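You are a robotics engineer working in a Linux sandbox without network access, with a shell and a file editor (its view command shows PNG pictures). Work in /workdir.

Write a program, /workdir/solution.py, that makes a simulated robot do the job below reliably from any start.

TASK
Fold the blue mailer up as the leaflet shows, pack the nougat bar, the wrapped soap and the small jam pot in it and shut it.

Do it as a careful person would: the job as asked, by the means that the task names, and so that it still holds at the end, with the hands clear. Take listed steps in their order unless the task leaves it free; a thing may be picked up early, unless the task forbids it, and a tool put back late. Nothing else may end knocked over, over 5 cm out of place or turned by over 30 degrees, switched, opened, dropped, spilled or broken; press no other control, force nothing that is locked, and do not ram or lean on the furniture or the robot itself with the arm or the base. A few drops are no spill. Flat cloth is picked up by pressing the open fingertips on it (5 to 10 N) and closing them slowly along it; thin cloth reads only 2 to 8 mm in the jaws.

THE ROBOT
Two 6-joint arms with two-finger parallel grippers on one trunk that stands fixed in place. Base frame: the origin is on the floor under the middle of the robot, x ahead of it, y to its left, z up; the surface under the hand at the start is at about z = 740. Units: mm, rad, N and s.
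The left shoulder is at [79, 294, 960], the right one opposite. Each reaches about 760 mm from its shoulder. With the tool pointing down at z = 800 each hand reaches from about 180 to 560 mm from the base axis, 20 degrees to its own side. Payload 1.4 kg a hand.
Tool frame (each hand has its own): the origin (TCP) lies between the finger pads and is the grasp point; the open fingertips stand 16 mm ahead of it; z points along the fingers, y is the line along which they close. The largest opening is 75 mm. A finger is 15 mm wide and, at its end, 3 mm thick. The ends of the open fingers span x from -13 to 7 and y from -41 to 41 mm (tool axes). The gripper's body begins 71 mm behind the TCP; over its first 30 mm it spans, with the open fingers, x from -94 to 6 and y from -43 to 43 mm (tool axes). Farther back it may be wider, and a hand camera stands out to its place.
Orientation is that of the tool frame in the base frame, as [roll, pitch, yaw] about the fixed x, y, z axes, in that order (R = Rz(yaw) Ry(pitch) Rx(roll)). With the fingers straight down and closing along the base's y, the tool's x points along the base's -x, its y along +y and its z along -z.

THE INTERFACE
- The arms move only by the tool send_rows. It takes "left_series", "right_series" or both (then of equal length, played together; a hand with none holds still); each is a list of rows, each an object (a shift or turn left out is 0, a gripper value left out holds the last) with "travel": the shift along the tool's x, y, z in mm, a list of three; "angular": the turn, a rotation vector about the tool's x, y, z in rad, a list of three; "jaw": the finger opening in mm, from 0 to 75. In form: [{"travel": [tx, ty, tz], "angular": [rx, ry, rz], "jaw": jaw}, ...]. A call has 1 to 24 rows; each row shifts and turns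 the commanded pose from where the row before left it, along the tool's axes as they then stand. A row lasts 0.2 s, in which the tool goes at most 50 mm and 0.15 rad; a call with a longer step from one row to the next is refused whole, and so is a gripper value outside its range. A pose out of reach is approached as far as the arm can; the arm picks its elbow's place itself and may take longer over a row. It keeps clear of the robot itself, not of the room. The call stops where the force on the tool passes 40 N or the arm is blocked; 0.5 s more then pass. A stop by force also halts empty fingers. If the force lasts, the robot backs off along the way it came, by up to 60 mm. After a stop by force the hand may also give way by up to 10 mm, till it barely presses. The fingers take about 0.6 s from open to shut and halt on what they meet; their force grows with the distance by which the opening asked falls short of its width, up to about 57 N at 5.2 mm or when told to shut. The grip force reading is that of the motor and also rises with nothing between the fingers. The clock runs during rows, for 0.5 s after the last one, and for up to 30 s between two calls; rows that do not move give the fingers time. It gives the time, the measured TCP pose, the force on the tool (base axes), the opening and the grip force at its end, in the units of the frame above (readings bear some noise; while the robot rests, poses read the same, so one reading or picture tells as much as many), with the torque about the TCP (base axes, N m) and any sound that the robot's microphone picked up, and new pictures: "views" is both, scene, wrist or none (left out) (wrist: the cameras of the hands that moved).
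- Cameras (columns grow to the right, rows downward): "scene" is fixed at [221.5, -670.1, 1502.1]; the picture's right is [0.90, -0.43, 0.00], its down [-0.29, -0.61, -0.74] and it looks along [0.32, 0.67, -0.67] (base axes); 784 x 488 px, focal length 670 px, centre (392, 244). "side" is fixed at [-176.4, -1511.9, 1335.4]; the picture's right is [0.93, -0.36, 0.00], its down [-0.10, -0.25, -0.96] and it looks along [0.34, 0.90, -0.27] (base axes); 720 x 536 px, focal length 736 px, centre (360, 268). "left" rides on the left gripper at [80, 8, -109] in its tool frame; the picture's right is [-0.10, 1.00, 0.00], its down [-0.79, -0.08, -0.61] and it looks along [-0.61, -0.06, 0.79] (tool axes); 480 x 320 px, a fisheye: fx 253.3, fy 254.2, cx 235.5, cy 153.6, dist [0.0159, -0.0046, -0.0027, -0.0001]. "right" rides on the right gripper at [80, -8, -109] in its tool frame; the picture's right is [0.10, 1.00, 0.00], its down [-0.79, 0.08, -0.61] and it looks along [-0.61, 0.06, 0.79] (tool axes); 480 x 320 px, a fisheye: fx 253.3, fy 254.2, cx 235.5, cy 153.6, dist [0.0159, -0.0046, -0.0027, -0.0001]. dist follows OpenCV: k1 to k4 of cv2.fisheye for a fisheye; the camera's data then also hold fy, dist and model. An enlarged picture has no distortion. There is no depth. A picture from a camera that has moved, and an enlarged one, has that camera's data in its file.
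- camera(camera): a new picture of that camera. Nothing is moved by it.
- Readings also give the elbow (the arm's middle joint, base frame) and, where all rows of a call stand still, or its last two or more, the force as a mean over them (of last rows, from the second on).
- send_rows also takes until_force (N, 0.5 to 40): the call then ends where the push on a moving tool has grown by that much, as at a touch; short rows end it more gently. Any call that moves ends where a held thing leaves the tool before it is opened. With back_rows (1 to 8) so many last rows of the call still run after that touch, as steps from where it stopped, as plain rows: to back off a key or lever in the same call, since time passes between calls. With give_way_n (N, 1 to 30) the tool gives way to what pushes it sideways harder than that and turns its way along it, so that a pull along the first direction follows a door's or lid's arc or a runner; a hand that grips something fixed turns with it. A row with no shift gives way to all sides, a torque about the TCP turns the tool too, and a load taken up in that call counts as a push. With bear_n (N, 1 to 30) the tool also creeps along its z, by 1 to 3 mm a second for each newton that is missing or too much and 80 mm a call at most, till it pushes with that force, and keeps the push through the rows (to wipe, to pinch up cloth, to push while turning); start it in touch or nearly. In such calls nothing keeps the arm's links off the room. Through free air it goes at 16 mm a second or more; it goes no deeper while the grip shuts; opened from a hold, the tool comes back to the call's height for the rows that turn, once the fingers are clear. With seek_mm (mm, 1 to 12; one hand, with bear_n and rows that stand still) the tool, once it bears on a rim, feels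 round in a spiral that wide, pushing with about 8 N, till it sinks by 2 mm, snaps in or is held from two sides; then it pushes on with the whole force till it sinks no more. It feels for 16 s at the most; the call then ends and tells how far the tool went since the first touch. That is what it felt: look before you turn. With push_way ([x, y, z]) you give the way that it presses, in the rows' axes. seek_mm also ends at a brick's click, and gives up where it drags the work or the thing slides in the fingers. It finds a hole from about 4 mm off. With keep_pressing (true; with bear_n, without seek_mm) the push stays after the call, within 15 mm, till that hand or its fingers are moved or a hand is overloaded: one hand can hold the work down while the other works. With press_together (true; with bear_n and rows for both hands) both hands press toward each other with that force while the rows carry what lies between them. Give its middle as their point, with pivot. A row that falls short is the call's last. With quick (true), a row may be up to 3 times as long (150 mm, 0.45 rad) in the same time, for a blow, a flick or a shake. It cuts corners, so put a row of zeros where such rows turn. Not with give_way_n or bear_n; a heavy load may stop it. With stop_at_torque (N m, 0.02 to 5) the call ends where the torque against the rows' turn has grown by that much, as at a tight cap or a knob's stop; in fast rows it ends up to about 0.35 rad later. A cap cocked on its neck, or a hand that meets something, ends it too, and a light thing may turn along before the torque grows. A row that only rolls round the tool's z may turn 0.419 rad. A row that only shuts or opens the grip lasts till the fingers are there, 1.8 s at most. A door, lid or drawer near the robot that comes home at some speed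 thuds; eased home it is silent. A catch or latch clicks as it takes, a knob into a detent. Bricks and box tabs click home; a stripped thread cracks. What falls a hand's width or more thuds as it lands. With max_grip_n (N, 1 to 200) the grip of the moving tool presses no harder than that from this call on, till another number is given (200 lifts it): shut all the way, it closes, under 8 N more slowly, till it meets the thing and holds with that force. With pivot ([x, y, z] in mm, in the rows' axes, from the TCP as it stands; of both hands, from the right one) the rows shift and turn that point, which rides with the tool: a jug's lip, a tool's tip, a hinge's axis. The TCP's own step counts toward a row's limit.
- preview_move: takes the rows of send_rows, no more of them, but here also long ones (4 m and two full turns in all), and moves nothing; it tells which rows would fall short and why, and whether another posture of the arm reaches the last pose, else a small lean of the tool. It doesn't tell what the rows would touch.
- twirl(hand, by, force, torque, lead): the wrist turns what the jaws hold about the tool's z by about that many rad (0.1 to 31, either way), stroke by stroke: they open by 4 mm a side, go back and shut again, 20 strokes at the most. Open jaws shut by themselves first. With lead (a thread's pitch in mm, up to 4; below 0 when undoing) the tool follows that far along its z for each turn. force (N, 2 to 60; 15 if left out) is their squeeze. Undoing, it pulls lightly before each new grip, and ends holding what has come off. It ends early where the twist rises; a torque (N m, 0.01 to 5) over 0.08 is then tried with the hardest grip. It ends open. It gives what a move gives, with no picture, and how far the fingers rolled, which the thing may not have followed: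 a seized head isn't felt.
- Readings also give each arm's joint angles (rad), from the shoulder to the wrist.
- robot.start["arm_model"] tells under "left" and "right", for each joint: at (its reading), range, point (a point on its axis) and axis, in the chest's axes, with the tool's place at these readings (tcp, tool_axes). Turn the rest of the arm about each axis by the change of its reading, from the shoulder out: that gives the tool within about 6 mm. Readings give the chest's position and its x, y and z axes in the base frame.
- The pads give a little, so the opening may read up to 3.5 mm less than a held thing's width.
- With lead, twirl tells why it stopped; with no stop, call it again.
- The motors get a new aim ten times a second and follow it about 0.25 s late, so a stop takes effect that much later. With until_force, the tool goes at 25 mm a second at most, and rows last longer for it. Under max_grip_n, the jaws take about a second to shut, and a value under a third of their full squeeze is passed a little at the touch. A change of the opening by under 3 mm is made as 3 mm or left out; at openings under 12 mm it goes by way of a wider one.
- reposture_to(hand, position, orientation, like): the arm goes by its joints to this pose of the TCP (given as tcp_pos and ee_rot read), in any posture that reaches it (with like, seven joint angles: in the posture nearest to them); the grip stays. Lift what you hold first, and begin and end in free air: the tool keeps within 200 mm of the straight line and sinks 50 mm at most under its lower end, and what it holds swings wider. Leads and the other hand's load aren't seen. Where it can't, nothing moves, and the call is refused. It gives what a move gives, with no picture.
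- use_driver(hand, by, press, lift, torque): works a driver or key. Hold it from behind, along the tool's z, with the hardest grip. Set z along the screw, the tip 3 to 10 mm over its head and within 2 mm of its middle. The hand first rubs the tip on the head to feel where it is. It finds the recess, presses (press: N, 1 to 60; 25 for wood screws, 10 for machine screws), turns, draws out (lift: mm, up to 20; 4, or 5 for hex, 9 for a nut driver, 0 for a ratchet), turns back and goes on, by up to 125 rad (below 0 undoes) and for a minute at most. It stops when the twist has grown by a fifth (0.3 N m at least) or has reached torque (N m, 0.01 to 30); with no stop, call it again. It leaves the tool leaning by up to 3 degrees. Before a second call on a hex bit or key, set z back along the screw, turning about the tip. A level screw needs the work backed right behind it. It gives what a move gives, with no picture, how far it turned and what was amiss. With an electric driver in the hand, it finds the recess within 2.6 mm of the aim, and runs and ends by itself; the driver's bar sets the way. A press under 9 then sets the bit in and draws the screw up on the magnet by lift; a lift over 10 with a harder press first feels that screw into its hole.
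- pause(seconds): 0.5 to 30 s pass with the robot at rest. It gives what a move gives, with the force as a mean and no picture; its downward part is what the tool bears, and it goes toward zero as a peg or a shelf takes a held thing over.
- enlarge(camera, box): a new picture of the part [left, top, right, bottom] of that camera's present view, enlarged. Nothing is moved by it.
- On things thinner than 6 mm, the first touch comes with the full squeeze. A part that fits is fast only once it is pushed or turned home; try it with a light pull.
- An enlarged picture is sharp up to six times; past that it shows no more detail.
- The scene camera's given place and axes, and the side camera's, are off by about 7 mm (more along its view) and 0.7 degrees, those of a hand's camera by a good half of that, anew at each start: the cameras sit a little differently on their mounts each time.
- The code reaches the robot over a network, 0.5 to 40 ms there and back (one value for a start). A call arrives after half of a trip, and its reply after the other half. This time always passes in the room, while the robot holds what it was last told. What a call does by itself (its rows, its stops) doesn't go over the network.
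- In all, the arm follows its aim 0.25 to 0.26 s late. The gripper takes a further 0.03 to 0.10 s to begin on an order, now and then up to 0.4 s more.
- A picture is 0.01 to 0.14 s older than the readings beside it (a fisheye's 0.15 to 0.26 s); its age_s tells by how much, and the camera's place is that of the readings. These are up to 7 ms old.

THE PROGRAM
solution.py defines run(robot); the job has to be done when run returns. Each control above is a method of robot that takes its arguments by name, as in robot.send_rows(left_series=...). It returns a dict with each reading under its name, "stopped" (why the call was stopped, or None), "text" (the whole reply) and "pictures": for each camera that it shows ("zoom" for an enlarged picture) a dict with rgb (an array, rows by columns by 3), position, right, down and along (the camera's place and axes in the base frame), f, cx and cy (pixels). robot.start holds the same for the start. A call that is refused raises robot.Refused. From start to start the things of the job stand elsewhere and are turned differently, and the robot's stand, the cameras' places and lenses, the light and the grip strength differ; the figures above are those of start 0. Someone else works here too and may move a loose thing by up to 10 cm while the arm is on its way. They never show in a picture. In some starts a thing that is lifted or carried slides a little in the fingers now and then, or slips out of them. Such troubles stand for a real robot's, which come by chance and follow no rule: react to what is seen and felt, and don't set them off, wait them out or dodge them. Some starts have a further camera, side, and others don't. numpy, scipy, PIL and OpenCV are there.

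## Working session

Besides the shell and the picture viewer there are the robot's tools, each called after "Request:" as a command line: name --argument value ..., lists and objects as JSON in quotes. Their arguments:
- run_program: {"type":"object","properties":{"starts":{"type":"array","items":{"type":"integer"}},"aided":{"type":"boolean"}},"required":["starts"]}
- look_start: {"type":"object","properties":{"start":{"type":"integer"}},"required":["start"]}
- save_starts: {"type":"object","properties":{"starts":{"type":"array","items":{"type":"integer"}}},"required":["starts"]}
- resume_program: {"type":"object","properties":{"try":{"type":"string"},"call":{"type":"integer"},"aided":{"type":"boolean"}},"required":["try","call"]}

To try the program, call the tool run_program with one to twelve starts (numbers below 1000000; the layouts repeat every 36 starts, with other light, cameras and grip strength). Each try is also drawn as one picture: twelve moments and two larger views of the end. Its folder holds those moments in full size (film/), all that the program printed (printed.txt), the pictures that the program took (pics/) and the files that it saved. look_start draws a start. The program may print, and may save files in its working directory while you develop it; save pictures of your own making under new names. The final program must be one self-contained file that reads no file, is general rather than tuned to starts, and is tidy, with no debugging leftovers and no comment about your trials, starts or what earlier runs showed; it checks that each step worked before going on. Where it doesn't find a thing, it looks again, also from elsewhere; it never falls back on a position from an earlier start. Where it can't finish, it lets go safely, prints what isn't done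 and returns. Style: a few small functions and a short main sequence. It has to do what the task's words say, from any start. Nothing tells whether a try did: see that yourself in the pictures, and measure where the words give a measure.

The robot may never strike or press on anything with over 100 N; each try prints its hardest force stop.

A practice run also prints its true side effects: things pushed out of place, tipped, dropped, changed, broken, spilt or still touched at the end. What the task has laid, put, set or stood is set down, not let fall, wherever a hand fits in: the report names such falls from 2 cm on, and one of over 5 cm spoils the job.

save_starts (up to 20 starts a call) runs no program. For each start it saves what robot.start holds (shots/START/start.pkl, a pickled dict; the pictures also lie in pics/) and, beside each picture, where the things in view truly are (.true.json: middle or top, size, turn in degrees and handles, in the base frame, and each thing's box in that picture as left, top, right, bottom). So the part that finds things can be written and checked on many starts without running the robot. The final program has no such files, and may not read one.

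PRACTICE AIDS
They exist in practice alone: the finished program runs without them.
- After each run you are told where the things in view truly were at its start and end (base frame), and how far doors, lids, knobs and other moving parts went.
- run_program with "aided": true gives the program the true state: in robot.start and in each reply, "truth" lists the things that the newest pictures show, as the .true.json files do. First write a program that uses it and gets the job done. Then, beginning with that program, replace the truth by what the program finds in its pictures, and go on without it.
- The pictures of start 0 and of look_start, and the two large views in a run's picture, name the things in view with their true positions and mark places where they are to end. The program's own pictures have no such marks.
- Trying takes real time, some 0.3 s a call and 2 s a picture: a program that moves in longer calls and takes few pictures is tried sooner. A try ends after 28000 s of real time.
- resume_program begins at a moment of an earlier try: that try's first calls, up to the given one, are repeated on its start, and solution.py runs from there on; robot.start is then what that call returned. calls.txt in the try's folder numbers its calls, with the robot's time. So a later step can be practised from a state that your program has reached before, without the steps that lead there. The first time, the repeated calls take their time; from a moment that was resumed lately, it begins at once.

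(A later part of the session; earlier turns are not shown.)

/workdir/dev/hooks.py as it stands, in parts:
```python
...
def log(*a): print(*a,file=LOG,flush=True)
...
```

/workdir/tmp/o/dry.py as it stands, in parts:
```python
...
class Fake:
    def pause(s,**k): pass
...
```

Request:
run_program --starts '[317,321]' --aided true

```text
start 317: the program ran to its end; ended at 593 s after 370 calls; force stops 0; side effects: none; picture: runs/093_start317/film.png
truly, at the start (base frame, mm): blue mailer middle [480.0, -230.0, 741.0], turned -83.0 degrees; nougat bar middle [700.0, 3.0, 748.0], turned -179.0 degrees; blue mailer inside top [484.0, -230.0, 743.0], turned -83.0 degrees; wrapped soap middle [390.0, 33.0, 750.0], turned -30.0 degrees; small jam pot middle [517.0, 113.0, 755.0], turned 152.0 degrees; blue mailer front wall middle [394.0, -241.0, 741.0], turned to 0.0 degrees (shut 90.0, open 0.0); blue mailer left front ear middle [381.0, -127.0, 741.0], turned to -0.0 degrees (shut 90.0, open 0.0); blue mailer right front ear middle [409.0, -355.0, 741.0], turned to -0.0 degrees (shut 90.0, open 0.0); blue mailer left outer wall middle [465.0, -107.0, 741.0], turned to -0.0 degrees (shut 90.0, open 0.0); blue mailer right outer wall middle [495.0, -353.0, 741.0], turned to -0.0 degrees (shut 90.0, open 0.0); blue mailer left wall top middle [460.0, -73.0, 741.0], turned to 0.0 degrees (shut 90.0, open 0.0); blue mailer left inner wall middle [456.0, -40.0, 741.0], turned to 0.0 degrees (shut 90.0, open 0.0); blue mailer back wall middle [566.0, -220.0, 741.0], turned to -0.0 degrees (shut 90.0, open 0.0); blue mailer right wall top middle [499.0, -387.0, 741.0], turned to 0.0 degrees (shut 90.0, open 0.0); blue mailer left back ear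 middle [551.0, -106.0, 741.0], turned to 0.0 degrees (shut 90.0, open 0.0); blue mailer right inner wall middle [503.0, -420.0, 741.0], turned to 0.0 degrees (shut 90.0, open 0.0)
truly, at the end (base frame, mm): blue mailer middle [404.0, -85.0, 741.0], turned -89.0 degrees; blue mailer right wall top middle [406.0, -176.0, 803.0], turned to 81.3 degrees (shut 90.0, open 0.0); blue mailer right outer wall middle [406.0, -179.0, 772.0], turned to 89.6 degrees (shut 90.0, open 0.0); blue mailer right inner wall middle [406.0, -172.0, 774.0], turned to 98.0 degrees (shut 90.0, open 0.0); blue mailer right lid wing middle [406.0, -167.0, 778.0], turned to 91.9 degrees (shut 90.0, open 0.0); blue mailer front wall middle [347.0, -86.0, 772.0], turned to 89.1 degrees (shut 90.0, open 0.0); blue mailer tuck flap middle [350.0, -86.0, 771.0], turned to 88.4 degrees (shut 90.0, open 0.0); blue mailer lid middle [405.0, -85.0, 800.0], turned to 91.2 degrees (shut 90.0, open 0.0); blue mailer back wall middle [460.0, -84.0, 772.0], turned to 91.3 degrees (shut 90.0, open 0.0); blue mailer left wall top middle [403.0, 5.0, 803.0], turned to 79.5 degrees (shut 90.0, open 0.0); blue mailer left lid wing middle [403.0, -9.0, 778.0], turned to 103.3 degrees (shut 90.0, open 0.0)
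truly, parts that move: blue mailer front wall turns from 90 (shut) to 0 (open) degrees: 0 at the start, 0 to 138.5 on the way, 89.1 at the end; blue mailer left front ear turns from 90 (shut) to 0 (open) degrees: -0 at the start, -3.3 to 165.9 on the way, 89.5 at the end; blue mailer right front ear turns from 90 (shut) to 0 (open) degrees: -0 at the start, -3.3 to 172 on the way, 89.5 at the end; blue mailer left outer wall turns from 90 (shut) to 0 (open) degrees: -0 at the start, -5.4 to 90.5 on the way, 89.6 at the end; blue mailer right outer wall turns from 90 (shut) to 0 (open) degrees: -0 at the start, -1.2 to 90.4 on the way, 89.6 at the end; blue mailer left wall top turns from 90 (shut) to 0 (open) degrees: 0 at the start, -0.7 to 80.3 on the way, 79.5 at the end; blue mailer left inner wall turns from 90 (shut) to 0 (open) degrees: 0 at the start, -0.2 to 124.8 on the way, 99.8 at the end; blue mailer back wall turns from 90 (shut) to 0 (open) degrees: -0 at the start, -1.5 to 91.3 on the way, 91.3 at the end
The mailer is folded, packed and shut.

start 321: the program ran to its end; ended at 563 s after 365 calls; force stops 0; side effects: none; picture: runs/093_start321/film.png
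truly, at the start (base frame, mm): blue mailer middle [352.0, -233.0, 741.0], turned -112.0 degrees; nougat bar middle [465.0, 32.0, 748.0], turned 20.0 degrees; blue mailer inside top [356.0, -235.0, 743.0], turned -112.0 degrees; wrapped soap middle [586.0, 8.0, 750.0], turned 45.0 degrees; small jam pot middle [321.0, 22.0, 755.0], turned 31.0 degrees; blue mailer front wall middle [272.0, -201.0, 741.0], turned to 0.0 degrees (shut 90.0, open 0.0); blue mailer left outer wall middle [398.0, -118.0, 741.0], turned to -0.0 degrees (shut 90.0, open 0.0); blue mailer left front ear middle [315.0, -95.0, 741.0], turned to -0.0 degrees (shut 90.0, open 0.0); blue mailer back wall middle [433.0, -265.0, 741.0], turned to -0.0 degrees (shut 90.0, open 0.0); blue mailer left wall top middle [411.0, -86.0, 741.0], turned to 0.0 degrees (shut 90.0, open 0.0); blue mailer right front ear middle [230.0, -308.0, 741.0], turned to -0.0 degrees (shut 90.0, open 0.0); blue mailer right outer wall middle [307.0, -348.0, 741.0], turned to -0.0 degrees (shut 90.0, open 0.0); blue mailer left back ear middle [475.0, -158.0, 741.0], turned to 0.0 degrees (shut 90.0, open 0.0); blue mailer right back ear middle [390.0, -371.0, 741.0], turned to 0.0 degrees (shut 90.0, open 0.0); blue mailer left inner wall middle [423.0, -55.0, 741.0], turned to 0.0 degrees (shut 90.0, open 0.0); blue mailer right wall top middle [294.0, -380.0, 741.0], turned to 0.0 degrees (shut 90.0, open 0.0)
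truly, at the end (base frame, mm): blue mailer middle [390.0, -88.0, 741.0], turned -90.0 degrees; blue mailer right wall top middle [391.0, -178.0, 803.0], turned to 81.2 degrees (shut 90.0, open 0.0); blue mailer right outer wall middle [391.0, -182.0, 772.0], turned to 89.6 degrees (shut 90.0, open 0.0); blue mailer right inner wall middle [391.0, -175.0, 774.0], turned to 98.1 degrees (shut 90.0, open 0.0); blue mailer right lid wing middle [391.0, -170.0, 778.0], turned to 91.8 degrees (shut 90.0, open 0.0); blue mailer lid middle [391.0, -88.0, 800.0], turned to 91.2 degrees (shut 90.0, open 0.0); blue mailer front wall middle [333.0, -88.0, 772.0], turned to 89.1 degrees (shut 90.0, open 0.0); blue mailer tuck flap middle [336.0, -88.0, 771.0], turned to 88.4 degrees (shut 90.0, open 0.0); blue mailer back wall middle [446.0, -88.0, 772.0], turned to 91.3 degrees (shut 90.0, open 0.0); blue mailer left wall top middle [390.0, 2.0, 803.0], turned to 79.9 degrees (shut 90.0, open 0.0); blue mailer left lid wing middle [391.0, -11.0, 778.0], turned to 103.3 degrees (shut 90.0, open 0.0); blue mailer left outer wall middle [390.0, 5.0, 772.0], turned to 89.6 degrees (shut 90.0, open 0.0)
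truly, parts that move: blue mailer front wall turns from 90 (shut) to 0 (open) degrees: 0 at the start, 0 to 137.2 on the way, 89.1 at the end; blue mailer left outer wall turns from 90 (shut) to 0 (open) degrees: -0 at the start, -3.2 to 90.5 on the way, 89.6 at the end; blue mailer left front ear turns from 90 (shut) to 0 (open) degrees: -0 at the start, -1.8 to 166.4 on the way, 89.5 at the end; blue mailer back wall turns from 90 (shut) to 0 (open) degrees: -0 at the start, -0.7 to 91.3 on the way, 91.3 at the end; blue mailer left wall top turns from 90 (shut) to 0 (open) degrees: 0 at the start, 0 to 80.1 on the way, 79.9 at the end; blue mailer right front ear turns from 90 (shut) to 0 (open) degrees: -0 at the start, -1.8 to 172 on the way, 89.5 at the end; blue mailer right outer wall turns from 90 (shut) to 0 (open) degrees: -0 at the start, -1.2 to 90.4 on the way, 89.6 at the end; blue mailer left back ear turns from 90 (shut) to 0 (open) degrees: 0 at the start, -2.1 to 172 on the way, 89.5 at the end
The mailer is folded, packed and shut.
```

```bash
cd /workdir; ls runs | tail -5; grep -nE "raise_side|squeeze_side|stroke_back|SAVED|carry" runs/093_start321/log.txt | head -50 | cut -c1-220
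```

```text
092_start321
092_start322
092_start323
093_start317
093_start321
39:SAVED take_front_wall at call 67
87:SAVED crease_walls at call 124
101:SAVED hold_front at call 138
108:SAVED fold_ears_left at call 145
122:160 r 234 carry to -95,64,36 e 3,2,-0 F 0,-0,-1 w 2.3 g50 | fw=88 bw=59 [383,-180,3] y-26 t2
123:161 r 234 carry to -57,-54,33 e 1,2,-1 F -2,-6,9 w 2.3 g50 | fw=89 bw=59 [382,-181,0] y-27 t0
124:SAVED stroke_back_wall at call 161
125:162 l 237 stroke_back_wall to 38,73,96 e -1,1,1 F -6,1,3 w 0.0 g34 | fw=90 bw=59 [382,-180,0] y-27 t0
126:163 l 238 stroke_back_wall to 38,73,63 e -5,-0,-1 F -4,2,10 w 0.0 g34 | fw=90 bw=63 [382,-180,0] y-27 t0
127:164 l 240 stroke_back_wall to 12,73,53 e -4,-0,-6 F 3,-0,5 w 0.0 g34 | lfe=87 lbe=94 fw=90 bw=90 [382,-180,0] y-27 t0
128:165 l 242 stroke_back_wall to -8,153,128 e -0,2,-3 F -0,-0,-2 w 0.0 g35 | fw=90 lfe=87 bw=77 [382,-180,0] y-27 t0
129:SAVED raise_side_left at call 165
130:166 l 247 raise_side to -8,125,24 e 1,1,-2 F 1,-0,0 w 0.0 g34 | fw=90 [382,-180,0] y-27 t0
131:167 l 249 raise_side to -8,255,135 e 0,0,-0 F -7,-2,1 w 0.0 g34 | fw=90 bw=77 [382,-180,0] y-27 t0
132:168 r 250 raise_side to -57,-65,56 e 3,-1,-1 F 4,1,-0 w 2.3 g50 | fw=90 rwt=6 bw=77 riw=5 [379,-189,36] y-27 t14
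133:169 l 252 raise_side to -8,185,57 e -2,-1,-3 F 3,1,-2 w 0.0 g35 | fw=90 rwt=6 bw=77 [379,-190,36] y-27 t14
134:170 r 253 raise_side to -57,-54,34 e 2,2,1 F -3,-3,2 w 2.3 g50 | liw=7 fw=89 lwt=8 low=26 bw=76 [382,-183,2] y-27 t1
135:171 r 255 raise_side to -57,-54,33 e 2,0,-1 F -2,-1,6 w 2.3 g50 | liw=7 fw=90 lwt=8 low=28 bw=76 [382,-183,0] y-27 t0
136:172 l 256 raise_side to -8,119,80 e 0,1,-0 F 0,2,4 w 69.8 g0 | liw=6 lwt=7 fw=90 low=84 [382,-183,0] y-27 t0
137:173 l 258 raise_side to -8,71,58 e -0,1,2 F -1,3,4 w 69.8 g0 | lwt=52 liw=13 fw=90 lbe=94 bw=76 [382,-183,0] y-27 t0
138:174 l 260 raise_side to -8,77,17 e 7,-4,8 F -3,1,5 w 36.7 g2 | lwt=52 lbe=92 fw=89 bw=77 [382,-184,0] y-28 t0
139:175 l 263 squeeze_side to -8,90,13 e 9,-4,4 F -5,4,-0 w 12.5 g15 | liw=123 lwt=51 fw=90 bw=78 [382,-183,0] y-27 t0
140:176 l 264 squeeze_side to -8,90,15 e 7,-2,4 F 1,0,0 w 8.2 g49 | liw=123 lwt=56 fw=90 bw=79 [382,-183,0] y-27 t0
143:179 l 268 carry to -17,91,21 e -1,1,0 F -3,3,-0 w 8.2 g49 | liw=123 lwt=57 fw=90 bw=81 [393,-176,4] y-10 t2
144:180 l 269 carry to -8,90,15 e -1,3,1 F -6,3,11 w 8.2 g50 | liw=122 lwt=58 fw=90 bw=81 [394,-177,1] y-10 t0
145:SAVED fold_ears_right at call 180
157:SAVED right_walls at call 193
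177:SAVED raise_side_right at call 215
178:216 r 321 raise_side to -8,-125,24 e -0,0,-1 F 2,1,-2 w 0.0 g37 | liw=119 lwt=61 fw=89 [396,-179,1] y-10 t0
179:217 r 323 raise_side to -8,-255,135 e 0,3,1 F -2,3,0 w 0.0 g37 | liw=119 lwt=61 fw=89 bw=88 [396,-179,1] y-10 t0
180:218 l 324 raise_side to -10,97,40 e -2,3,-1 F 5,-6,-2 w 8.2 g50 | liw=119 lwt=61 fw=89 bw=88 [392,-173,41] y-10 t14
181:219 r 325 raise_side to -8,-185,57 e 5,0,1 F 2,-2,-1 w 0.0 g37 | liw=119 lwt=61 row=4 fw=89 bw=88 [394,-169,39] y-10 t13
182:220 l 327 raise_side to -10,93,16 e -0,-2,2 F -4,5,2 w 8.2 g50 | liw=118 riw=8 lwt=61 rwt=8 row=27 fw=89 [395,-180,5] y-10 t2
183:221 l 328 raise_side to -10,93,15 e -0,-0,0 F -4,2,15 w 8.2 g50 | liw=118 riw=8 lwt=61 rwt=8 row=30 fw=89 [395,-180,1] y-9 t0
184:222 r 330 raise_side to -8,-119,80 e 2,1,0 F 2,-2,-1 w 69.4 g0 | liw=119 lwt=61 riw=6 rwt=7 row=87 [395,-180,1] y-10 t0
185:223 r 331 raise_side to -8,-71,58 e 4,-0,1 F -1,-5,6 w 69.8 g1 | rwt=54 liw=119 riw=13 lwt=61 [396,-180,0] y-9 t0
186:224 r 333 raise_side to -8,-77,17 e 8,1,4 F -3,-3,5 w 34.3 g1 | riw=48 liw=119 rwt=99 lwt=61 fw=89 [396,-179,0] y-9 t0
188:227 r 337 squeeze_side to -8,-90,13 e 1,1,0 F 1,1,1 w 11.3 g0 | riw=109 liw=119 lwt=60 rwt=69 fw=88 [396,-179,1] y-10 t0
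189:228 r 338 squeeze_side to -8,-90,15 e 0,0,-1 F 2,2,-2 w 8.6 g50 | riw=106 liw=119 lwt=61 rwt=75 fw=88 [396,-179,1] y-10 t0
190:SAVED press_tabs_right at call 228
198:SAVED press_tabs_left at call 234
214:249 r 373 carry to -57,-82,31 e -2,-1,-2 F -0,-1,-2 w 8.6 g50 | riw=100 rwt=81 fw=89 bw=89 liw=99 [388,-189,3] y-40 t1
215:250 r 374 carry to -8,-90,26 e -1,-2,0 F -1,1,14 w 8.6 g50 | riw=100 rwt=81 fw=89 bw=89 liw=99 [389,-188,1] y-40 t0
218:SAVED pack_goods at call 252
229:SAVED packjam  at call 262
243:SAVED packnoug at call 277
257:SAVED dragsoap at call 292
269:SAVED packsoap at call 306
281:SAVED shut_mailer at call 318
287:326 r 500 carry to -18,10,42 e -0,-3,-1 F 0,-2,1 w 9.0 g50 | rwt=81 riw=99 fw=89 bw=89 liw=99 lwt=80 [384,-86,1] y-1 t0
```

```bash
cd /workdir; awk '/SAVED press_tabs_right/,/SAVED pack_goods/' runs/093_start317/log.txt | cut -c1-200; sed -n 185,230p runs/092_start317/calls.txt | tr '\n' ';'
```

```text
SAVED press_tabs_right at call 216
217 r 341 press_tabs to 36,-90,26 e 1,0,3 F 1,0,2 w 12.5 g1 | liw=119 riw=99 lwt=61 rwt=80 [408,-177,1] y-10 t0
   TEXT 218 heard: click, click
218 r 343 press_tabs to 36,-90,14 e 1,-0,2 F -1,1,3 w 12.5 g0 | liw=119 riw=99 lwt=61 rwt=80 [408,-177,1] y-10 t0
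219 r 344 press_tabs to 36,-90,26 e -1,-1,2 F 1,0,-3 w 12.5 g0 | liw=119 riw=99 lwt=61 rwt=80 [408,-177,1] y-10 t1
220 r 345 press_tabs to -8,-90,26 e -1,-0,1 F -1,-0,-2 w 17.6 g0 | liw=119 riw=99 rwt=80 lwt=60 fw=88 [408,-178,1] y-10 t0
221 r 346 fold_tray to -8,-90,26 e -2,-0,-1 F 2,1,6 w 8.6 g50 | liw=120 riw=100 rwt=81 lwt=60 fw=88 [408,-178,0] y-10 t0
SAVED press_tabs_left at call 221
222 l 350 press_tabs to 36,90,26 e -5,-3,-1 F 1,-3,1 w 11.7 g2 | liw=122 riw=100 rwt=81 lwt=54 fw=88 [416,-183,1] y-14 t0
223 l 351 press_tabs to 36,90,14 e -1,-3,3 F -1,-0,4 w 11.7 g2 | liw=121 riw=100 rwt=81 lwt=56 fw=88 [416,-183,1] y-14 t0
224 l 353 press_tabs to 36,90,12 e -0,-3,4 F -3,2,4 w 11.7 g1 | liw=121 riw=100 rwt=81 lwt=56 fw=88 [416,-182,1] y-14 t0
225 l 354 press_tabs to 36,90,9 e -0,-3,6 F -6,4,8 w 11.7 g1 | liw=117 riw=100 rwt=81 lwt=60 fw=88 [416,-182,1] y-14 t0
226 l 355 press_tabs to 36,90,7 e 0,-2,8 F -2,-0,9 w 11.7 g1 | liw=112 riw=100 rwt=81 lwt=65 fw=88 [416,-183,1] y-14 t0
227 l 357 press_tabs to 36,90,4 e 0,-2,10 F -5,2,12 w 11.7 g2 | liw=109 riw=100 rwt=81 lwt=69 fw=88 [416,-183,0] y-14 t0
228 l 358 press_tabs to 36,90,2 e 1,-3,12 F -10,5,15 w 11.7 g2 | liw=109 riw=100 rwt=81 lwt=69 fw=88 [416,-183,0] y-14 t0
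229 l 360 press_tabs to 36,90,4 e 1,-2,10 F -4,-0,11 w 9.8 g8 | liw=105 riw=100 rwt=81 lwt=75 fw=88 [416,-183,0] y-14 t0
230 l 361 press_tabs to 36,90,2 e 1,-2,11 F -6,3,12 w 9.8 g8 | liw=105 riw=100 rwt=81 lwt=75 fw=88 [416,-183,0] y-14 t0
231 l 363 press_tabs to 36,90,1 e 1,-2,12 F -3,0,15 w 9.8 g8 | liw=104 riw=100 rwt=81 lwt=77 fw=88 [416,-183,1] y-14 t0
   TEXT 232 heard: click, click
232 l 364 press_tabs to 36,90,-1 e 2,-2,12 F -14,7,18 w 9.8 g8 | liw=100 riw=100 rwt=81 lwt=80 fw=88 [416,-183,1] y-14 t0
233 l 365 press_tabs to 36,90,26 e -1,-1,1 F 3,-2,-2 w 13.7 g0 | liw=100 riw=100 lwt=80 rwt=81 [413,-182,0] y-13 t0
234 l 366 press_tabs to -8,90,26 e 0,-0,3 F -6,6,-0 w 17.9 g0 | riw=100 rwt=81 liw=100 lwt=80 fw=89 [413,-182,0] y-13 t0
235 l 369 release_side to -28,210,156 e 1,-2,1 F 4,-2,0 w 27.7 g0 | riw=100 rwt=81 fw=89 bw=89 lwt=80 [413,-182,0] y-12 t0
236 r 371 carry to -54,-81,30 e -1,-1,1 F -1,-2,-1 w 8.6 g49 | riw=100 rwt=81 fw=89 bw=89 liw=100 [404,-189,3] y-40 t1
237 r 372 carry to -8,-90,26 e -2,-3,1 F -5,-1,14 w 8.6 g50 | riw=100 rwt=81 fw=89 bw=89 liw=100 [403,-187,0] y-40 t0
238 r 374 release_side to 2,-130,176 e -0,-1,-1 F -0,-0,-2 w 27.7 g0 | rwt=81 riw=98 lwt=80 fw=89 [403,-187,0] y-40 t0
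239 r 376 fold_tray to 46,-242,209 e -1,1,2 F -4,-1,-2 w 27.7 g0 | lwt=80 liw=100 rwt=81 fw=89 [403,-187,0] y-40 t0
SAVED pack_goods at call 239
185 288.3 s pause;186 288.3 s camera;187 290.9 s send_rows;188 292.0 s send_rows;189 293.3 s send_rows;190 294.6 s send_rows;191 295.4 s send_rows;192 297.0 s send_rows;193 297.7 s send_rows;194 298.7 s pause;195 298.8 s camera;196 300.7 s send_rows;197 304.3 s send_rows;198 306.3 s send_rows;199 307.2 s send_rows;200 308.8 s send_rows;201 310.4 s send_rows;202 311.8 s send_rows;203 313.5 s send_rows;204 315.1 s send_rows;205 316.9 s send_rows;206 319.8 s send_rows;207 320.6 s send_rows;208 321.3 s send_rows;209 322.7 s send_rows;210 325.9 s send_rows;211 327.0 s send_rows;212 328.4 s send_rows;213 329.8 s send_rows;214 330.9 s send_rows;215 332.3 s send_rows;216 333.6 s send_rows;217 337.0 s send_rows;218 338.7 s send_rows;219 340.6 s send_rows;220 341.9 s send_rows;221 343.3 s send_rows;222 344.7 s send_rows;223 346.0 s send_rows;224 347.0 s send_rows;225 348.8 s send_rows;226 350.4 s send_rows;227 351.5 s send_rows;228 354.7 s send_rows;229 355.7 s send_rows;230 357.0 s send_rows;
```

```bash
cd /workdir; cat > solution.py <<'E'
import cv2
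def run(robot):
    s=robot.start
    print(s['text'][:1500])
    r=robot.camera(camera='left')
    cv2.imwrite('l.png',cv2.resize(r['pictures']['left']['rgb'][...,::-1],None,fx=2,fy=2))
    T={t['name']:t for t in r.get('truth',[])}
    r=robot.camera(camera='right')
    cv2.imwrite('r.png',cv2.resize(r['pictures']['right']['rgb'][...,::-1],None,fx=2,fy=2))
    T.update({t['name']:t for t in r.get('truth',[])})
    r=robot.camera(camera='scene')
    cv2.imwrite('sc.png',cv2.resize(r['pictures']['scene']['rgb'][...,::-1],None,fx=2,fy=2))
    T.update({t['name']:t for t in r.get('truth',[])})
    for n,t in T.items(): print(n,t.get('now'),t.get('centre'),t.get('yaw'),t.get('tilt'))
E
```

```text
(no output)
```

Request:
resume_program --try "092_start321" --call 148 --aided true

```text
start 321: the program ran to its end; ended at 228 s after 3 calls; force stops 0; side effects: gift mailer front is still touched; gift mailer left side is still touched; gift mailer left inner is still touched; picture: runs/094_start321/film.png
truly, at the start (base frame, mm): blue mailer middle [352.0, -233.0, 741.0], turned -112.0 degrees; nougat bar middle [465.0, 32.0, 748.0], turned 20.0 degrees; blue mailer inside top [356.0, -235.0, 743.0], turned -112.0 degrees; wrapped soap middle [586.0, 8.0, 750.0], turned 45.0 degrees; small jam pot middle [321.0, 22.0, 755.0], turned 31.0 degrees; blue mailer front wall middle [272.0, -201.0, 741.0], turned to 0.0 degrees (shut 90.0, open 0.0); blue mailer left outer wall middle [398.0, -118.0, 741.0], turned to -0.0 degrees (shut 90.0, open 0.0); blue mailer left front ear middle [315.0, -95.0, 741.0], turned to -0.0 degrees (shut 90.0, open 0.0); blue mailer back wall middle [433.0, -265.0, 741.0], turned to -0.0 degrees (shut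 90.0, open 0.0); blue mailer left wall top middle [411.0, -86.0, 741.0], turned to 0.0 degrees (shut 90.0, open 0.0); blue mailer right front ear middle [230.0, -308.0, 741.0], turned to -0.0 degrees (shut 90.0, open 0.0); blue mailer right outer wall middle [307.0, -348.0, 741.0], turned to -0.0 degrees (shut 90.0, open 0.0); blue mailer left back ear middle [475.0, -158.0, 741.0], turned to 0.0 degrees (shut 90.0, open 0.0); blue mailer right back ear middle [390.0, -371.0, 741.0], turned to 0.0 degrees (shut 90.0, open 0.0); blue mailer left inner wall middle [423.0, -55.0, 741.0], turned to 0.0 degrees (shut 90.0, open 0.0); blue mailer right wall top middle [294.0, -380.0, 741.0], turned to 0.0 degrees (shut 90.0, open 0.0)
truly, at the end (base frame, mm): blue mailer middle [381.0, -183.0, 742.0], turned -118.0 degrees; nougat bar middle [487.0, 57.0, 748.0], turned 7.0 degrees; blue mailer inside top [384.0, -185.0, 743.0], turned -118.0 degrees; wrapped soap middle [586.0, 8.0, 750.0], turned 45.0 degrees; small jam pot middle [321.0, 22.0, 755.0], turned 31.0 degrees; blue mailer left inner wall middle [421.0, -108.0, 777.0], turned to 123.2 degrees (shut 90.0, open 0.0); blue mailer left outer wall middle [425.0, -101.0, 772.0], turned to 90.4 degrees (shut 90.0, open 0.0); blue mailer left front ear middle [395.0, -89.0, 771.0], turned to 90.0 degrees (shut 90.0, open 0.0); blue mailer left wall top middle [423.0, -104.0, 805.0], turned to 52.0 degrees (shut 90.0, open 0.0); blue mailer right front ear middle [276.0, -257.0, 771.0], turned to -1.3 degrees (shut 90.0, open 0.0); blue mailer left back ear middle [458.0, -122.0, 776.0], turned to 90.0 degrees (shut 90.0, open 0.0); blue mailer front wall middle [331.0, -156.0, 772.0], turned to 89.3 degrees (shut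 90.0, open 0.0); blue mailer right outer wall middle [322.0, -292.0, 742.0], turned to 0.8 degrees (shut 90.0, open 0.0); blue mailer right wall top middle [306.0, -322.0, 742.0], turned to 1.3 degrees (shut 90.0, open 0.0); blue mailer back wall middle [437.0, -213.0, 771.0], turned to 75.5 degrees (shut 90.0, open 0.0); blue mailer left lid wing middle [506.0, -131.0, 854.0], turned to 0.0 degrees (shut 90.0, open 0.0)
truly, parts that move: blue mailer front wall turns from 90 (shut) to 0 (open) degrees: 0 at the start, 0 to 137.5 on the way, 89.3 at the end; blue mailer left outer wall turns from 90 (shut) to 0 (open) degrees: -0 at the start, -4.1 to 90.4 on the way, 90.4 at the end; blue mailer left front ear turns from 90 (shut) to 0 (open) degrees: -0 at the start, -2.1 to 165.6 on the way, 90 at the end; blue mailer back wall turns from 90 (shut) to 0 (open) degrees: -0 at the start, -2.2 to 91.3 on the way, 75.5 at the end; blue mailer left wall top turns from 90 (shut) to 0 (open) degrees: 0 at the start, -0.6 to 52 on the way, 52 at the end; blue mailer right front ear turns from 90 (shut) to 0 (open) degrees: -0 at the start, -2.1 to -0 on the way, -1.3 at the end; blue mailer right outer wall turns from 90 (shut) to 0 (open) degrees: -0 at the start, -1.2 to 2.3 on the way, 0.8 at the end; blue mailer left back ear turns from 90 (shut) to 0 (open) degrees: 0 at the start, -0.9 to 172 on the way, 90 at the end
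clock: 228.4
left_tcp_pos: [405.3, -101.4, 781.4]
left_ee_rot: [-3.049, 0.567, 2.812]
left_contact_force: [-0.9, -0.3, 5.1]
left_wrist_torque: [0.11, 0.08, -0.24]
left_grip_width: 11.3
left_gripper_force: 40.0
left_joint angles: [0.888, 0.859, 0.0, 1.47, 0.276, 1.777, 0.475]
left_elbow: [198.9, 130.0, 1133.0]
right_tcp_pos: [301.9, -213.6, 782.2]
right_ee_rot: [3.11, 0.388, -2.028]
right_contact_force: [-0.1, -1.1, 9.7]
right_wrist_torque: [0.07, -0.23, 0.01]
right_grip_width: 2.3
right_gripper_force: 50.3
right_joint angles: [0.265, 0.183, 0.0, 2.512, 0.208, 1.262, -0.819]
right_elbow: [126.0, -281.8, 1220.0]
left joints allow a turn about the tool's z of: [2.618, -1.571]
chest position: [-0.1, -0.1, 959.8]
chest axes: [[1.0, 0.0, 0.0002], [0.0, 1.0, 0.0], [-0.0002, 0.0, 1.0]]
blue mailer None [381.0, -183.0, 742.0] -118.0 0
nougat bar None [487.0, 57.0, 748.0] 7.0 0
blue mailer inside None None -118.0 None
wrapped soap None [586.0, 8.0, 750.0] 45.0 0
small jam pot None [321.0, 22.0, 755.0] 31.0 0
blue mailer left inner wall 123.2 [421.0, -108.0, 777.0] None None
blue mailer left outer wall 90.4 [425.0, -101.0, 772.0] None None
blue mailer left front ear 90.0 [395.0, -89.0, 771.0] None None
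blue mailer left wall top 52.0 [423.0, -104.0, 805.0] None None
blue mailer right front ear -1.3 [276.0, -257.0, 771.0] None None
blue mailer left back ear 90.0 [458.0, -122.0, 776.0] None None
blue mailer front wall 89.3 [331.0, -156.0, 772.0] None None
blue mailer right outer wall 0.8 [322.0, -292.0, 742.0] None None
blue mailer right wall top 1.3 [306.0, -322.0, 742.0] None None
blue mailer back wall 75.5 [437.0, -213.0, 771.0] None None
blue mailer left lid wing 0.0 [506.0, -131.0, 854.0] None None
```

```bash
cd /workdir; cp solution.py tmp/probe.py; cat > solution.py <<'E'
def run(robot):
    for k in range(4):
        r=robot.pause(seconds=.5)
        print(r['clock'],r['left_grip_width'],r['left_gripper_force'])
    r=robot.camera(camera='scene')
    print([(t['name'][12:],t['now']) for t in r['truth'] if 'now' in t and 'left' in t['name']])
E
```

```text
(no output)
```

Request:
resume_program --try "092_start321" --call 148 --aided true

```text
start 321: the program ran to its end; ended at 232 s after 5 calls; force stops 0; side effects: gift mailer front is still touched; gift mailer left side is still touched; gift mailer left inner is still touched; picture: runs/095_start321/film.png
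truly, at the start (base frame, mm): blue mailer middle [352.0, -233.0, 741.0], turned -112.0 degrees; nougat bar middle [465.0, 32.0, 748.0], turned 20.0 degrees; blue mailer inside top [356.0, -235.0, 743.0], turned -112.0 degrees; wrapped soap middle [586.0, 8.0, 750.0], turned 45.0 degrees; small jam pot middle [321.0, 22.0, 755.0], turned 31.0 degrees; blue mailer front wall middle [272.0, -201.0, 741.0], turned to 0.0 degrees (shut 90.0, open 0.0); blue mailer left outer wall middle [398.0, -118.0, 741.0], turned to -0.0 degrees (shut 90.0, open 0.0); blue mailer left front ear middle [315.0, -95.0, 741.0], turned to -0.0 degrees (shut 90.0, open 0.0); blue mailer back wall middle [433.0, -265.0, 741.0], turned to -0.0 degrees (shut 90.0, open 0.0); blue mailer left wall top middle [411.0, -86.0, 741.0], turned to 0.0 degrees (shut 90.0, open 0.0); blue mailer right front ear middle [230.0, -308.0, 741.0], turned to -0.0 degrees (shut 90.0, open 0.0); blue mailer right outer wall middle [307.0, -348.0, 741.0], turned to -0.0 degrees (shut 90.0, open 0.0); blue mailer left back ear middle [475.0, -158.0, 741.0], turned to 0.0 degrees (shut 90.0, open 0.0); blue mailer right back ear middle [390.0, -371.0, 741.0], turned to 0.0 degrees (shut 90.0, open 0.0); blue mailer left inner wall middle [423.0, -55.0, 741.0], turned to 0.0 degrees (shut 90.0, open 0.0); blue mailer right wall top middle [294.0, -380.0, 741.0], turned to 0.0 degrees (shut 90.0, open 0.0)
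truly, at the end (base frame, mm): blue mailer middle [381.0, -183.0, 742.0], turned -118.0 degrees; nougat bar middle [487.0, 57.0, 748.0], turned 7.0 degrees; blue mailer inside top [384.0, -184.0, 743.0], turned -118.0 degrees; wrapped soap middle [586.0, 8.0, 750.0], turned 45.0 degrees; small jam pot middle [321.0, 22.0, 755.0], turned 31.0 degrees; blue mailer left inner wall middle [421.0, -106.0, 776.0], turned to 123.4 degrees (shut 90.0, open 0.0); blue mailer left outer wall middle [424.0, -100.0, 772.0], turned to 90.5 degrees (shut 90.0, open 0.0); blue mailer left front ear middle [395.0, -88.0, 771.0], turned to 89.9 degrees (shut 90.0, open 0.0); blue mailer left wall top middle [423.0, -103.0, 805.0], turned to 55.6 degrees (shut 90.0, open 0.0); blue mailer left back ear middle [457.0, -121.0, 775.0], turned to 90.0 degrees (shut 90.0, open 0.0); blue mailer right front ear middle [276.0, -257.0, 771.0], turned to -1.3 degrees (shut 90.0, open 0.0); blue mailer front wall middle [330.0, -156.0, 772.0], turned to 89.3 degrees (shut 90.0, open 0.0); blue mailer right outer wall middle [322.0, -292.0, 742.0], turned to 0.8 degrees (shut 90.0, open 0.0); blue mailer right wall top middle [307.0, -322.0, 743.0], turned to 1.3 degrees (shut 90.0, open 0.0); blue mailer back wall middle [436.0, -212.0, 772.0], turned to 77.9 degrees (shut 90.0, open 0.0); blue mailer left lid wing middle [501.0, -128.0, 856.0], turned to 0.0 degrees (shut 90.0, open 0.0)
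truly, parts that move: blue mailer front wall turns from 90 (shut) to 0 (open) degrees: 0 at the start, 0 to 89.3 on the way, 89.3 at the end; blue mailer left outer wall turns from 90 (shut) to 0 (open) degrees: -0 at the start, -0 to 90.5 on the way, 90.5 at the end; blue mailer left front ear turns from 90 (shut) to 0 (open) degrees: -0 at the start, -0 to 90 on the way, 89.9 at the end; blue mailer back wall turns from 90 (shut) to 0 (open) degrees: -0 at the start, -0 to 77.9 on the way, 77.9 at the end; blue mailer left wall top turns from 90 (shut) to 0 (open) degrees: 0 at the start, 0 to 55.6 on the way, 55.6 at the end; blue mailer right front ear turns from 90 (shut) to 0 (open) degrees: -0 at the start, -1.3 to -0 on the way, -1.3 at the end; blue mailer right outer wall turns from 90 (shut) to 0 (open) degrees: -0 at the start, -0 to 0.8 on the way, 0.8 at the end; blue mailer left back ear turns from 90 (shut) to 0 (open) degrees: 0 at the start, 0 to 90.2 on the way, 90 at the end
229.4 10.1 35.9
230.4 10.1 34.1
231.4 8.6 47.9
232.4 8.6 48.2
[('left inner wall', 123.4), ('left outer wall', 90.5), ('left front ear', 89.9), ('left wall top', 55.6), ('left back ear', 90.0), ('left lid wing', 0.0)]
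```

```bash
cd /workdir; cp tmp/probe.py solution.py
```

```text
(no output)
```

Request:
resume_program --try "092_start317" --call 224 --aided true

```text
start 317: the program ran to its end; ended at 347 s after 3 calls; force stops 1, the hardest at 40 N; side effects: gift mailer right side is still touched; gift mailer right inner is still touched; gift mailer left side is still touched; gift mailer left inner is still touched; gift mailer left roll is still touched; picture: runs/096_start317/film.png
truly, at the start (base frame, mm): blue mailer middle [480.0, -230.0, 741.0], turned -83.0 degrees; nougat bar middle [700.0, 3.0, 748.0], turned -179.0 degrees; blue mailer inside top [484.0, -230.0, 743.0], turned -83.0 degrees; wrapped soap middle [390.0, 33.0, 750.0], turned -30.0 degrees; small jam pot middle [517.0, 113.0, 755.0], turned 152.0 degrees; blue mailer front wall middle [394.0, -241.0, 741.0], turned to 0.0 degrees (shut 90.0, open 0.0); blue mailer left front ear middle [381.0, -127.0, 741.0], turned to -0.0 degrees (shut 90.0, open 0.0); blue mailer right front ear middle [409.0, -355.0, 741.0], turned to -0.0 degrees (shut 90.0, open 0.0); blue mailer left outer wall middle [465.0, -107.0, 741.0], turned to -0.0 degrees (shut 90.0, open 0.0); blue mailer right outer wall middle [495.0, -353.0, 741.0], turned to -0.0 degrees (shut 90.0, open 0.0); blue mailer left wall top middle [460.0, -73.0, 741.0], turned to 0.0 degrees (shut 90.0, open 0.0); blue mailer left inner wall middle [456.0, -40.0, 741.0], turned to 0.0 degrees (shut 90.0, open 0.0); blue mailer back wall middle [566.0, -220.0, 741.0], turned to -0.0 degrees (shut 90.0, open 0.0); blue mailer right wall top middle [499.0, -387.0, 741.0], turned to 0.0 degrees (shut 90.0, open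 0.0); blue mailer left back ear middle [551.0, -106.0, 741.0], turned to 0.0 degrees (shut 90.0, open 0.0); blue mailer right inner wall middle [503.0, -420.0, 741.0], turned to 0.0 degrees (shut 90.0, open 0.0)
truly, at the end (base frame, mm): blue mailer middle [411.0, -180.0, 742.0], turned -103.0 degrees; nougat bar middle [700.0, 3.0, 748.0], turned -179.0 degrees; blue mailer inside top [415.0, -181.0, 743.0], turned -103.0 degrees; wrapped soap middle [390.0, 33.0, 750.0], turned -30.0 degrees; small jam pot middle [517.0, 113.0, 755.0], turned 152.0 degrees; blue mailer left outer wall middle [431.0, -89.0, 772.0], turned to 89.9 degrees (shut 90.0, open 0.0); blue mailer left inner wall middle [430.0, -96.0, 775.0], turned to 109.3 degrees (shut 90.0, open 0.0); blue mailer left back ear middle [463.0, -100.0, 772.0], turned to 89.5 degrees (shut 90.0, open 0.0); blue mailer right front ear middle [359.0, -261.0, 772.0], turned to 89.8 degrees (shut 90.0, open 0.0); blue mailer right inner wall middle [392.0, -265.0, 774.0], turned to 99.8 degrees (shut 90.0, open 0.0); blue mailer right outer wall middle [390.0, -271.0, 772.0], turned to 90.2 degrees (shut 90.0, open 0.0); blue mailer right wall top middle [391.0, -268.0, 803.0], turned to 80.6 degrees (shut 90.0, open 0.0); blue mailer left wall top middle [430.0, -93.0, 804.0], turned to 70.7 degrees (shut 90.0, open 0.0); blue mailer left front ear middle [398.0, -85.0, 772.0], turned to 89.5 degrees (shut 90.0, open 0.0); blue mailer right back ear middle [424.0, -276.0, 772.0], turned to 89.8 degrees (shut 90.0, open 0.0); blue mailer front wall middle [354.0, -168.0, 772.0], turned to 86.7 degrees (shut 90.0, open 0.0)
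truly, parts that move: blue mailer front wall turns from 90 (shut) to 0 (open) degrees: 0 at the start, 0 to 138.3 on the way, 86.7 at the end; blue mailer left front ear turns from 90 (shut) to 0 (open) degrees: -0 at the start, -2.8 to 166.8 on the way, 89.5 at the end; blue mailer right front ear turns from 90 (shut) to 0 (open) degrees: -0 at the start, -2.8 to 172 on the way, 89.8 at the end; blue mailer left outer wall turns from 90 (shut) to 0 (open) degrees: -0 at the start, -4.3 to 90.5 on the way, 89.9 at the end; blue mailer right outer wall turns from 90 (shut) to 0 (open) degrees: -0 at the start, -1.3 to 90.4 on the way, 90.2 at the end; blue mailer left wall top turns from 90 (shut) to 0 (open) degrees: 0 at the start, -0.8 to 70.7 on the way, 70.7 at the end; blue mailer left inner wall turns from 90 (shut) to 0 (open) degrees: 0 at the start, -0.4 to 124.7 on the way, 109.3 at the end; blue mailer back wall turns from 90 (shut) to 0 (open) degrees: -0 at the start, -1.9 to 92.4 on the way, 87.9 at the end
clock: 347.0
left_tcp_pos: [451.7, -91.5, 763.5]
left_ee_rot: [-3.122, 0.799, 3.002]
left_contact_force: [-2.2, 2.4, 2.8]
left_wrist_torque: [-0.03, 0.05, -0.01]
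left_grip_width: 9.0
left_gripper_force: 10.5
left_joint angles: [0.89, 0.939, 0.0, 1.489, 0.056, 2.065, 0.571]
left_elbow: [206.9, 119.1, 1116.0]
right_tcp_pos: [374.8, -263.5, 782.5]
right_ee_rot: [-3.103, 0.524, 2.981]
right_contact_force: [-0.4, -0.4, 2.3]
right_wrist_torque: [0.1, 0.11, -0.12]
right_grip_width: 8.6
right_gripper_force: 49.9
right_joint angles: [0.182, 0.264, 0.0, 2.471, -0.08, 1.775, 0.3]
right_elbow: [146.9, -284.1, 1215.0]
left joints allow a turn about the tool's z of: [2.618, -1.396]
chest position: [0.2, -0.0, 960.2]
chest axes: [[1.0, 0.0, 0.0], [0.0, 1.0, 0.0], [0.0, 0.0, 1.0]]
stops so far: 1, the hardest at 40 N
stopped in row 3 (left hand): the force on the tool passed its limit at 40 N (the readings are from after the stop); the commanded pose is now the measured one
blue mailer None [411.0, -180.0, 742.0] -103.0 0
nougat bar None [700.0, 3.0, 748.0] -179.0 0
blue mailer inside None None -103.0 None
wrapped soap None [390.0, 33.0, 750.0] -30.0 0
small jam pot None [517.0, 113.0, 755.0] 152.0 0
blue mailer left outer wall 89.9 [431.0, -89.0, 772.0] None None
blue mailer left inner wall 109.3 [430.0, -96.0, 775.0] None None
blue mailer left back ear 89.5 [463.0, -100.0, 772.0] None None
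blue mailer right front ear 89.8 [359.0, -261.0, 772.0] None None
blue mailer right inner wall 99.8 [392.0, -265.0, 774.0] None None
blue mailer right outer wall 90.2 [390.0, -271.0, 772.0] None None
blue mailer right wall top 80.6 [391.0, -268.0, 803.0] None None
blue mailer left wall top 70.7 [430.0, -93.0, 804.0] None None
blue mailer left front ear 89.5 [398.0, -85.0, 772.0] None None
blue mailer right back ear 89.8 [424.0, -276.0, 772.0] None None
blue mailer front wall 86.7 [354.0, -168.0, 772.0] None None
```

```bash
cd /workdir
for f in runs/0{76,78,80,81,84,86,90,93}_*/log.txt; do grep -A1 "passed its limit" $f | grep -v TEXT | grep -v '^--' | awk -v f=$f '{print f,$2,$4,$5,$6,$9,$10}'; done | sed 's/runs\///; s/\/log.txt//' | column -t | head -60
echo; python3 - <<'E'
import re,glob,numpy as np,collections
W=collections.defaultdict(list)
for f in sorted(glob.glob('/workdir/runs/0*/log.txt')):
    n=int(f.split('/')[-2][:3])
    if n<76: continue
    L=open(f).read().split('\n')
    for l in L:
        m=re.match(r'(\d+) ([lr]) \d+ (\w+) to (\S+) e (\S+) F (\S+) w (\S+) g(\d+)',l)
        if not m: continue
        h,fn,to,e,F,w,g=m.groups()[1:]
        if fn=='squeeze_side' and to.endswith((',15',',14')) : W[fn+h].append(float(w))
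        if fn=='hold_side' and to.endswith(',37'): W[fn].append(float(w))
        if fn=='overbend_walls' and float(w)<60 and to.startswith('88,100'): W[fn].append(float(w))
        F=np.array(eval(F)); W['F '+fn+' '+h].append(np.linalg.norm(F))
for k,v in sorted(W.items()):
    v=np.sort(v); print(k,len(v),np.round(np.percentile(v,[0,50,95]),1),np.round(v[-4:],1))
E
```

```text
F back_off l 75 [ 1.   3.7 14.5] [14.5 15.8 20.3 26. ]
F calibrate l 184 [0.  3.7 5.4] [5.8 5.8 5.8 5.8]
F calibrate r 99 [1.  3.2 5.4] [6.4 6.7 6.7 6.8]
F carry l 162 [ 1.7 10.4 18.1] [18.7 19.3 19.3 19.7]
F carry r 450 [ 0.   5.4 26.2] [28.5 28.7 29.7 29.7]
F check_lid r 43 [0.  4.1 6.2] [6.2 6.2 6.4 6.4]
F crease_walls l 826 [0.  3.6 7.6] [10.1 10.2 10.2 10.5]
F crease_walls r 88 [0.  3.  4.7] [4.9 4.9 5.4 5.7]
F drag l 102 [ 0.   4.2 10.9] [12.6 12.7 13.7 20.1]
F fold_ears l 738 [ 0.   7.1 11.4] [13.4 13.6 13.6 13.7]
F fold_ears r 729 [0.  3.7 6.7] [8.3 8.3 8.6 8.9]
F fold_tray l 82 [1.7 6.2 7.9] [7.9 8.3 8.3 8.6]
F fold_tray r 161 [ 0.   5.  13.2] [15.1 15.7 15.7 17.3]
F fold_tuck r 315 [ 1.7  7.1 10.8] [11.8 11.8 11.8 12.7]
F hold_front r 4 [ 3.6 11.  18.9] [ 3.6 10.6 11.4 20.2]
F hold_side r 127 [ 1.   4.5 14.4] [15.7 16.6 17.2 18.7]
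F hover_at_front r 314 [0.  3.9 5.5] [6.3 6.4 6.7 7.9]
F lay_down r 393 [ 1.   4.5 18.2] [23.1 25.1 25.1 25.1]
F leave_wing l 63 [1.4 3.6 5.5] [5.5 5.5 6.4 6.4]
F leave_wing r 63 [1.  3.2 6.7] [6.7 6.8 7.  8.1]
F let_go l 258 [0.  4.1 6.8] [ 7.3  7.7 11.7 13.4]
F let_go r 258 [0.  3.7 6.3] [6.7 6.7 7.1 7.3]
F lift r 129 [1.  3.5 7.6] [ 9.5  9.6 12.1 21.1]
F lower_lid r 207 [1.  4.6 9. ] [ 9.9 10.5 22.6 25.5]
F measure_tips l 264 [ 0.   9.7 12.2] [13.1 13.2 13.7 14.4]
F measure_tips r 276 [0.  5.4 7.3] [8.6 8.7 8.9 9.4]
F overbend_walls l 14 [1.4 3.6 7.4] [5.5 6.2 7.  8.1]
F pack l 1813 [ 0.   4.1 11. ] [14.5 14.5 18.4 22.3]
F pack_goods l 480 [ 0.   3.  11.4] [12.7 12.8 13.  14.6]
F pinch_front r 422 [1.  3.3 6.5] [ 8.9  9.8 10.3 11.2]
F press_lid r 4 [0.  5.7 9.8] [ 0.   3.2  8.3 10.1]
F press_tabs l 1285 [ 0.  13.  26.5] [33.  33.1 34.1 34.3]
F press_tabs r 410 [ 0.   3.2 11.3] [19.9 20.8 27.7 31.6]
F pry_front r 1288 [ 1.  24.6 29.3] [32.2 32.3 38.  38.8]
F raise_side l 735 [ 0.   6.4 17.9] [20.5 20.6 20.8 21.3]
F raise_side r 732 [ 1.   4.1 13.8] [22.2 23.4 26.3 27.3]
F refind_blank r 32 [1.  3.9 7.9] [7.3 7.7 8.1 9.2]
F regrasp_front r 183 [1.4 3.2 5. ] [ 8.1  9.6 11.6 11.7]
F release_front r 162 [0.  2.4 4.1] [4.6 4.6 4.9 5.4]
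F release_side l 80 [1.4 5.8 7.2] [7.3 7.3 7.3 8.1]
F release_side r 143 [0.  3.  4.5] [4.6 4.9 5.1 5.2]
F right_walls l 310 [1.  6.2 8.8] [10.2 10.4 10.7 11. ]
F right_walls r 937 [ 0.   3.7 23.1] [25.5 25.8 26.  29.6]
F run l 29 [ 1.4 11.  24.1] [14.3 18.8 27.6 30.1]
F run r 1 [4.9 4.9 4.9] [4.9]
F shut_mailer l 127 [ 0.   6.2 12.6] [13.  13.3 13.5 15.5]
F shut_mailer r 64 [0.  2.4 4.1] [4.1 4.2 4.2 4.5]
F slide_blank r 116 [ 1.   8.3 17.7] [18.5 19.  19.1 20.8]
F squeeze_side l 164 [1.  6.  9.6] [11.4 12.4 12.7 15.1]
F squeeze_side r 162 [0.  3.  6.4] [7.2 7.8 8.1 8.8]
F squeeze_wing l 252 [1.  4.7 7.3] [ 9.   9.   9.7 11. ]
F squeeze_wing r 252 [1.  6.5 8.9] [11.4 14.4 14.9 16.4]
F stroke_back_wall l 328 [ 1.4  5.8 11.2] [13.  13.  13.2 13.5]
F survey_blank l 629 [ 0.   7.1 12.1] [13.6 13.6 13.6 14. ]
F survey_blank r 641 [0.  4.2 8.2] [10.4 10.8 11.  12. ]
F survey_goods l 340 [ 0.   4.2 10.1] [11.9 12.1 12.1 12.1]
F take_front_wall r 44 [ 1.   3.9 23.6] [22.  23.9 25.2 25.8]
F take_hold l 296 [ 0.   3.1 11.9] [25.6 28.4 30.7 34.1]
hold_side 25 [8.6 8.7 9. ] [8.8 8.9 9.  9. ]
overbend_walls 2 [2. 2. 2.] [2. 2.]
squeeze_sidel 82 [2.1 8.5 9.1] [ 9.1  9.2  9.9 10.1]
squeeze_sider 81 [8.3 8.5 8.7] [8.7 8.7 8.7 8.7]bash: column: command not found
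```

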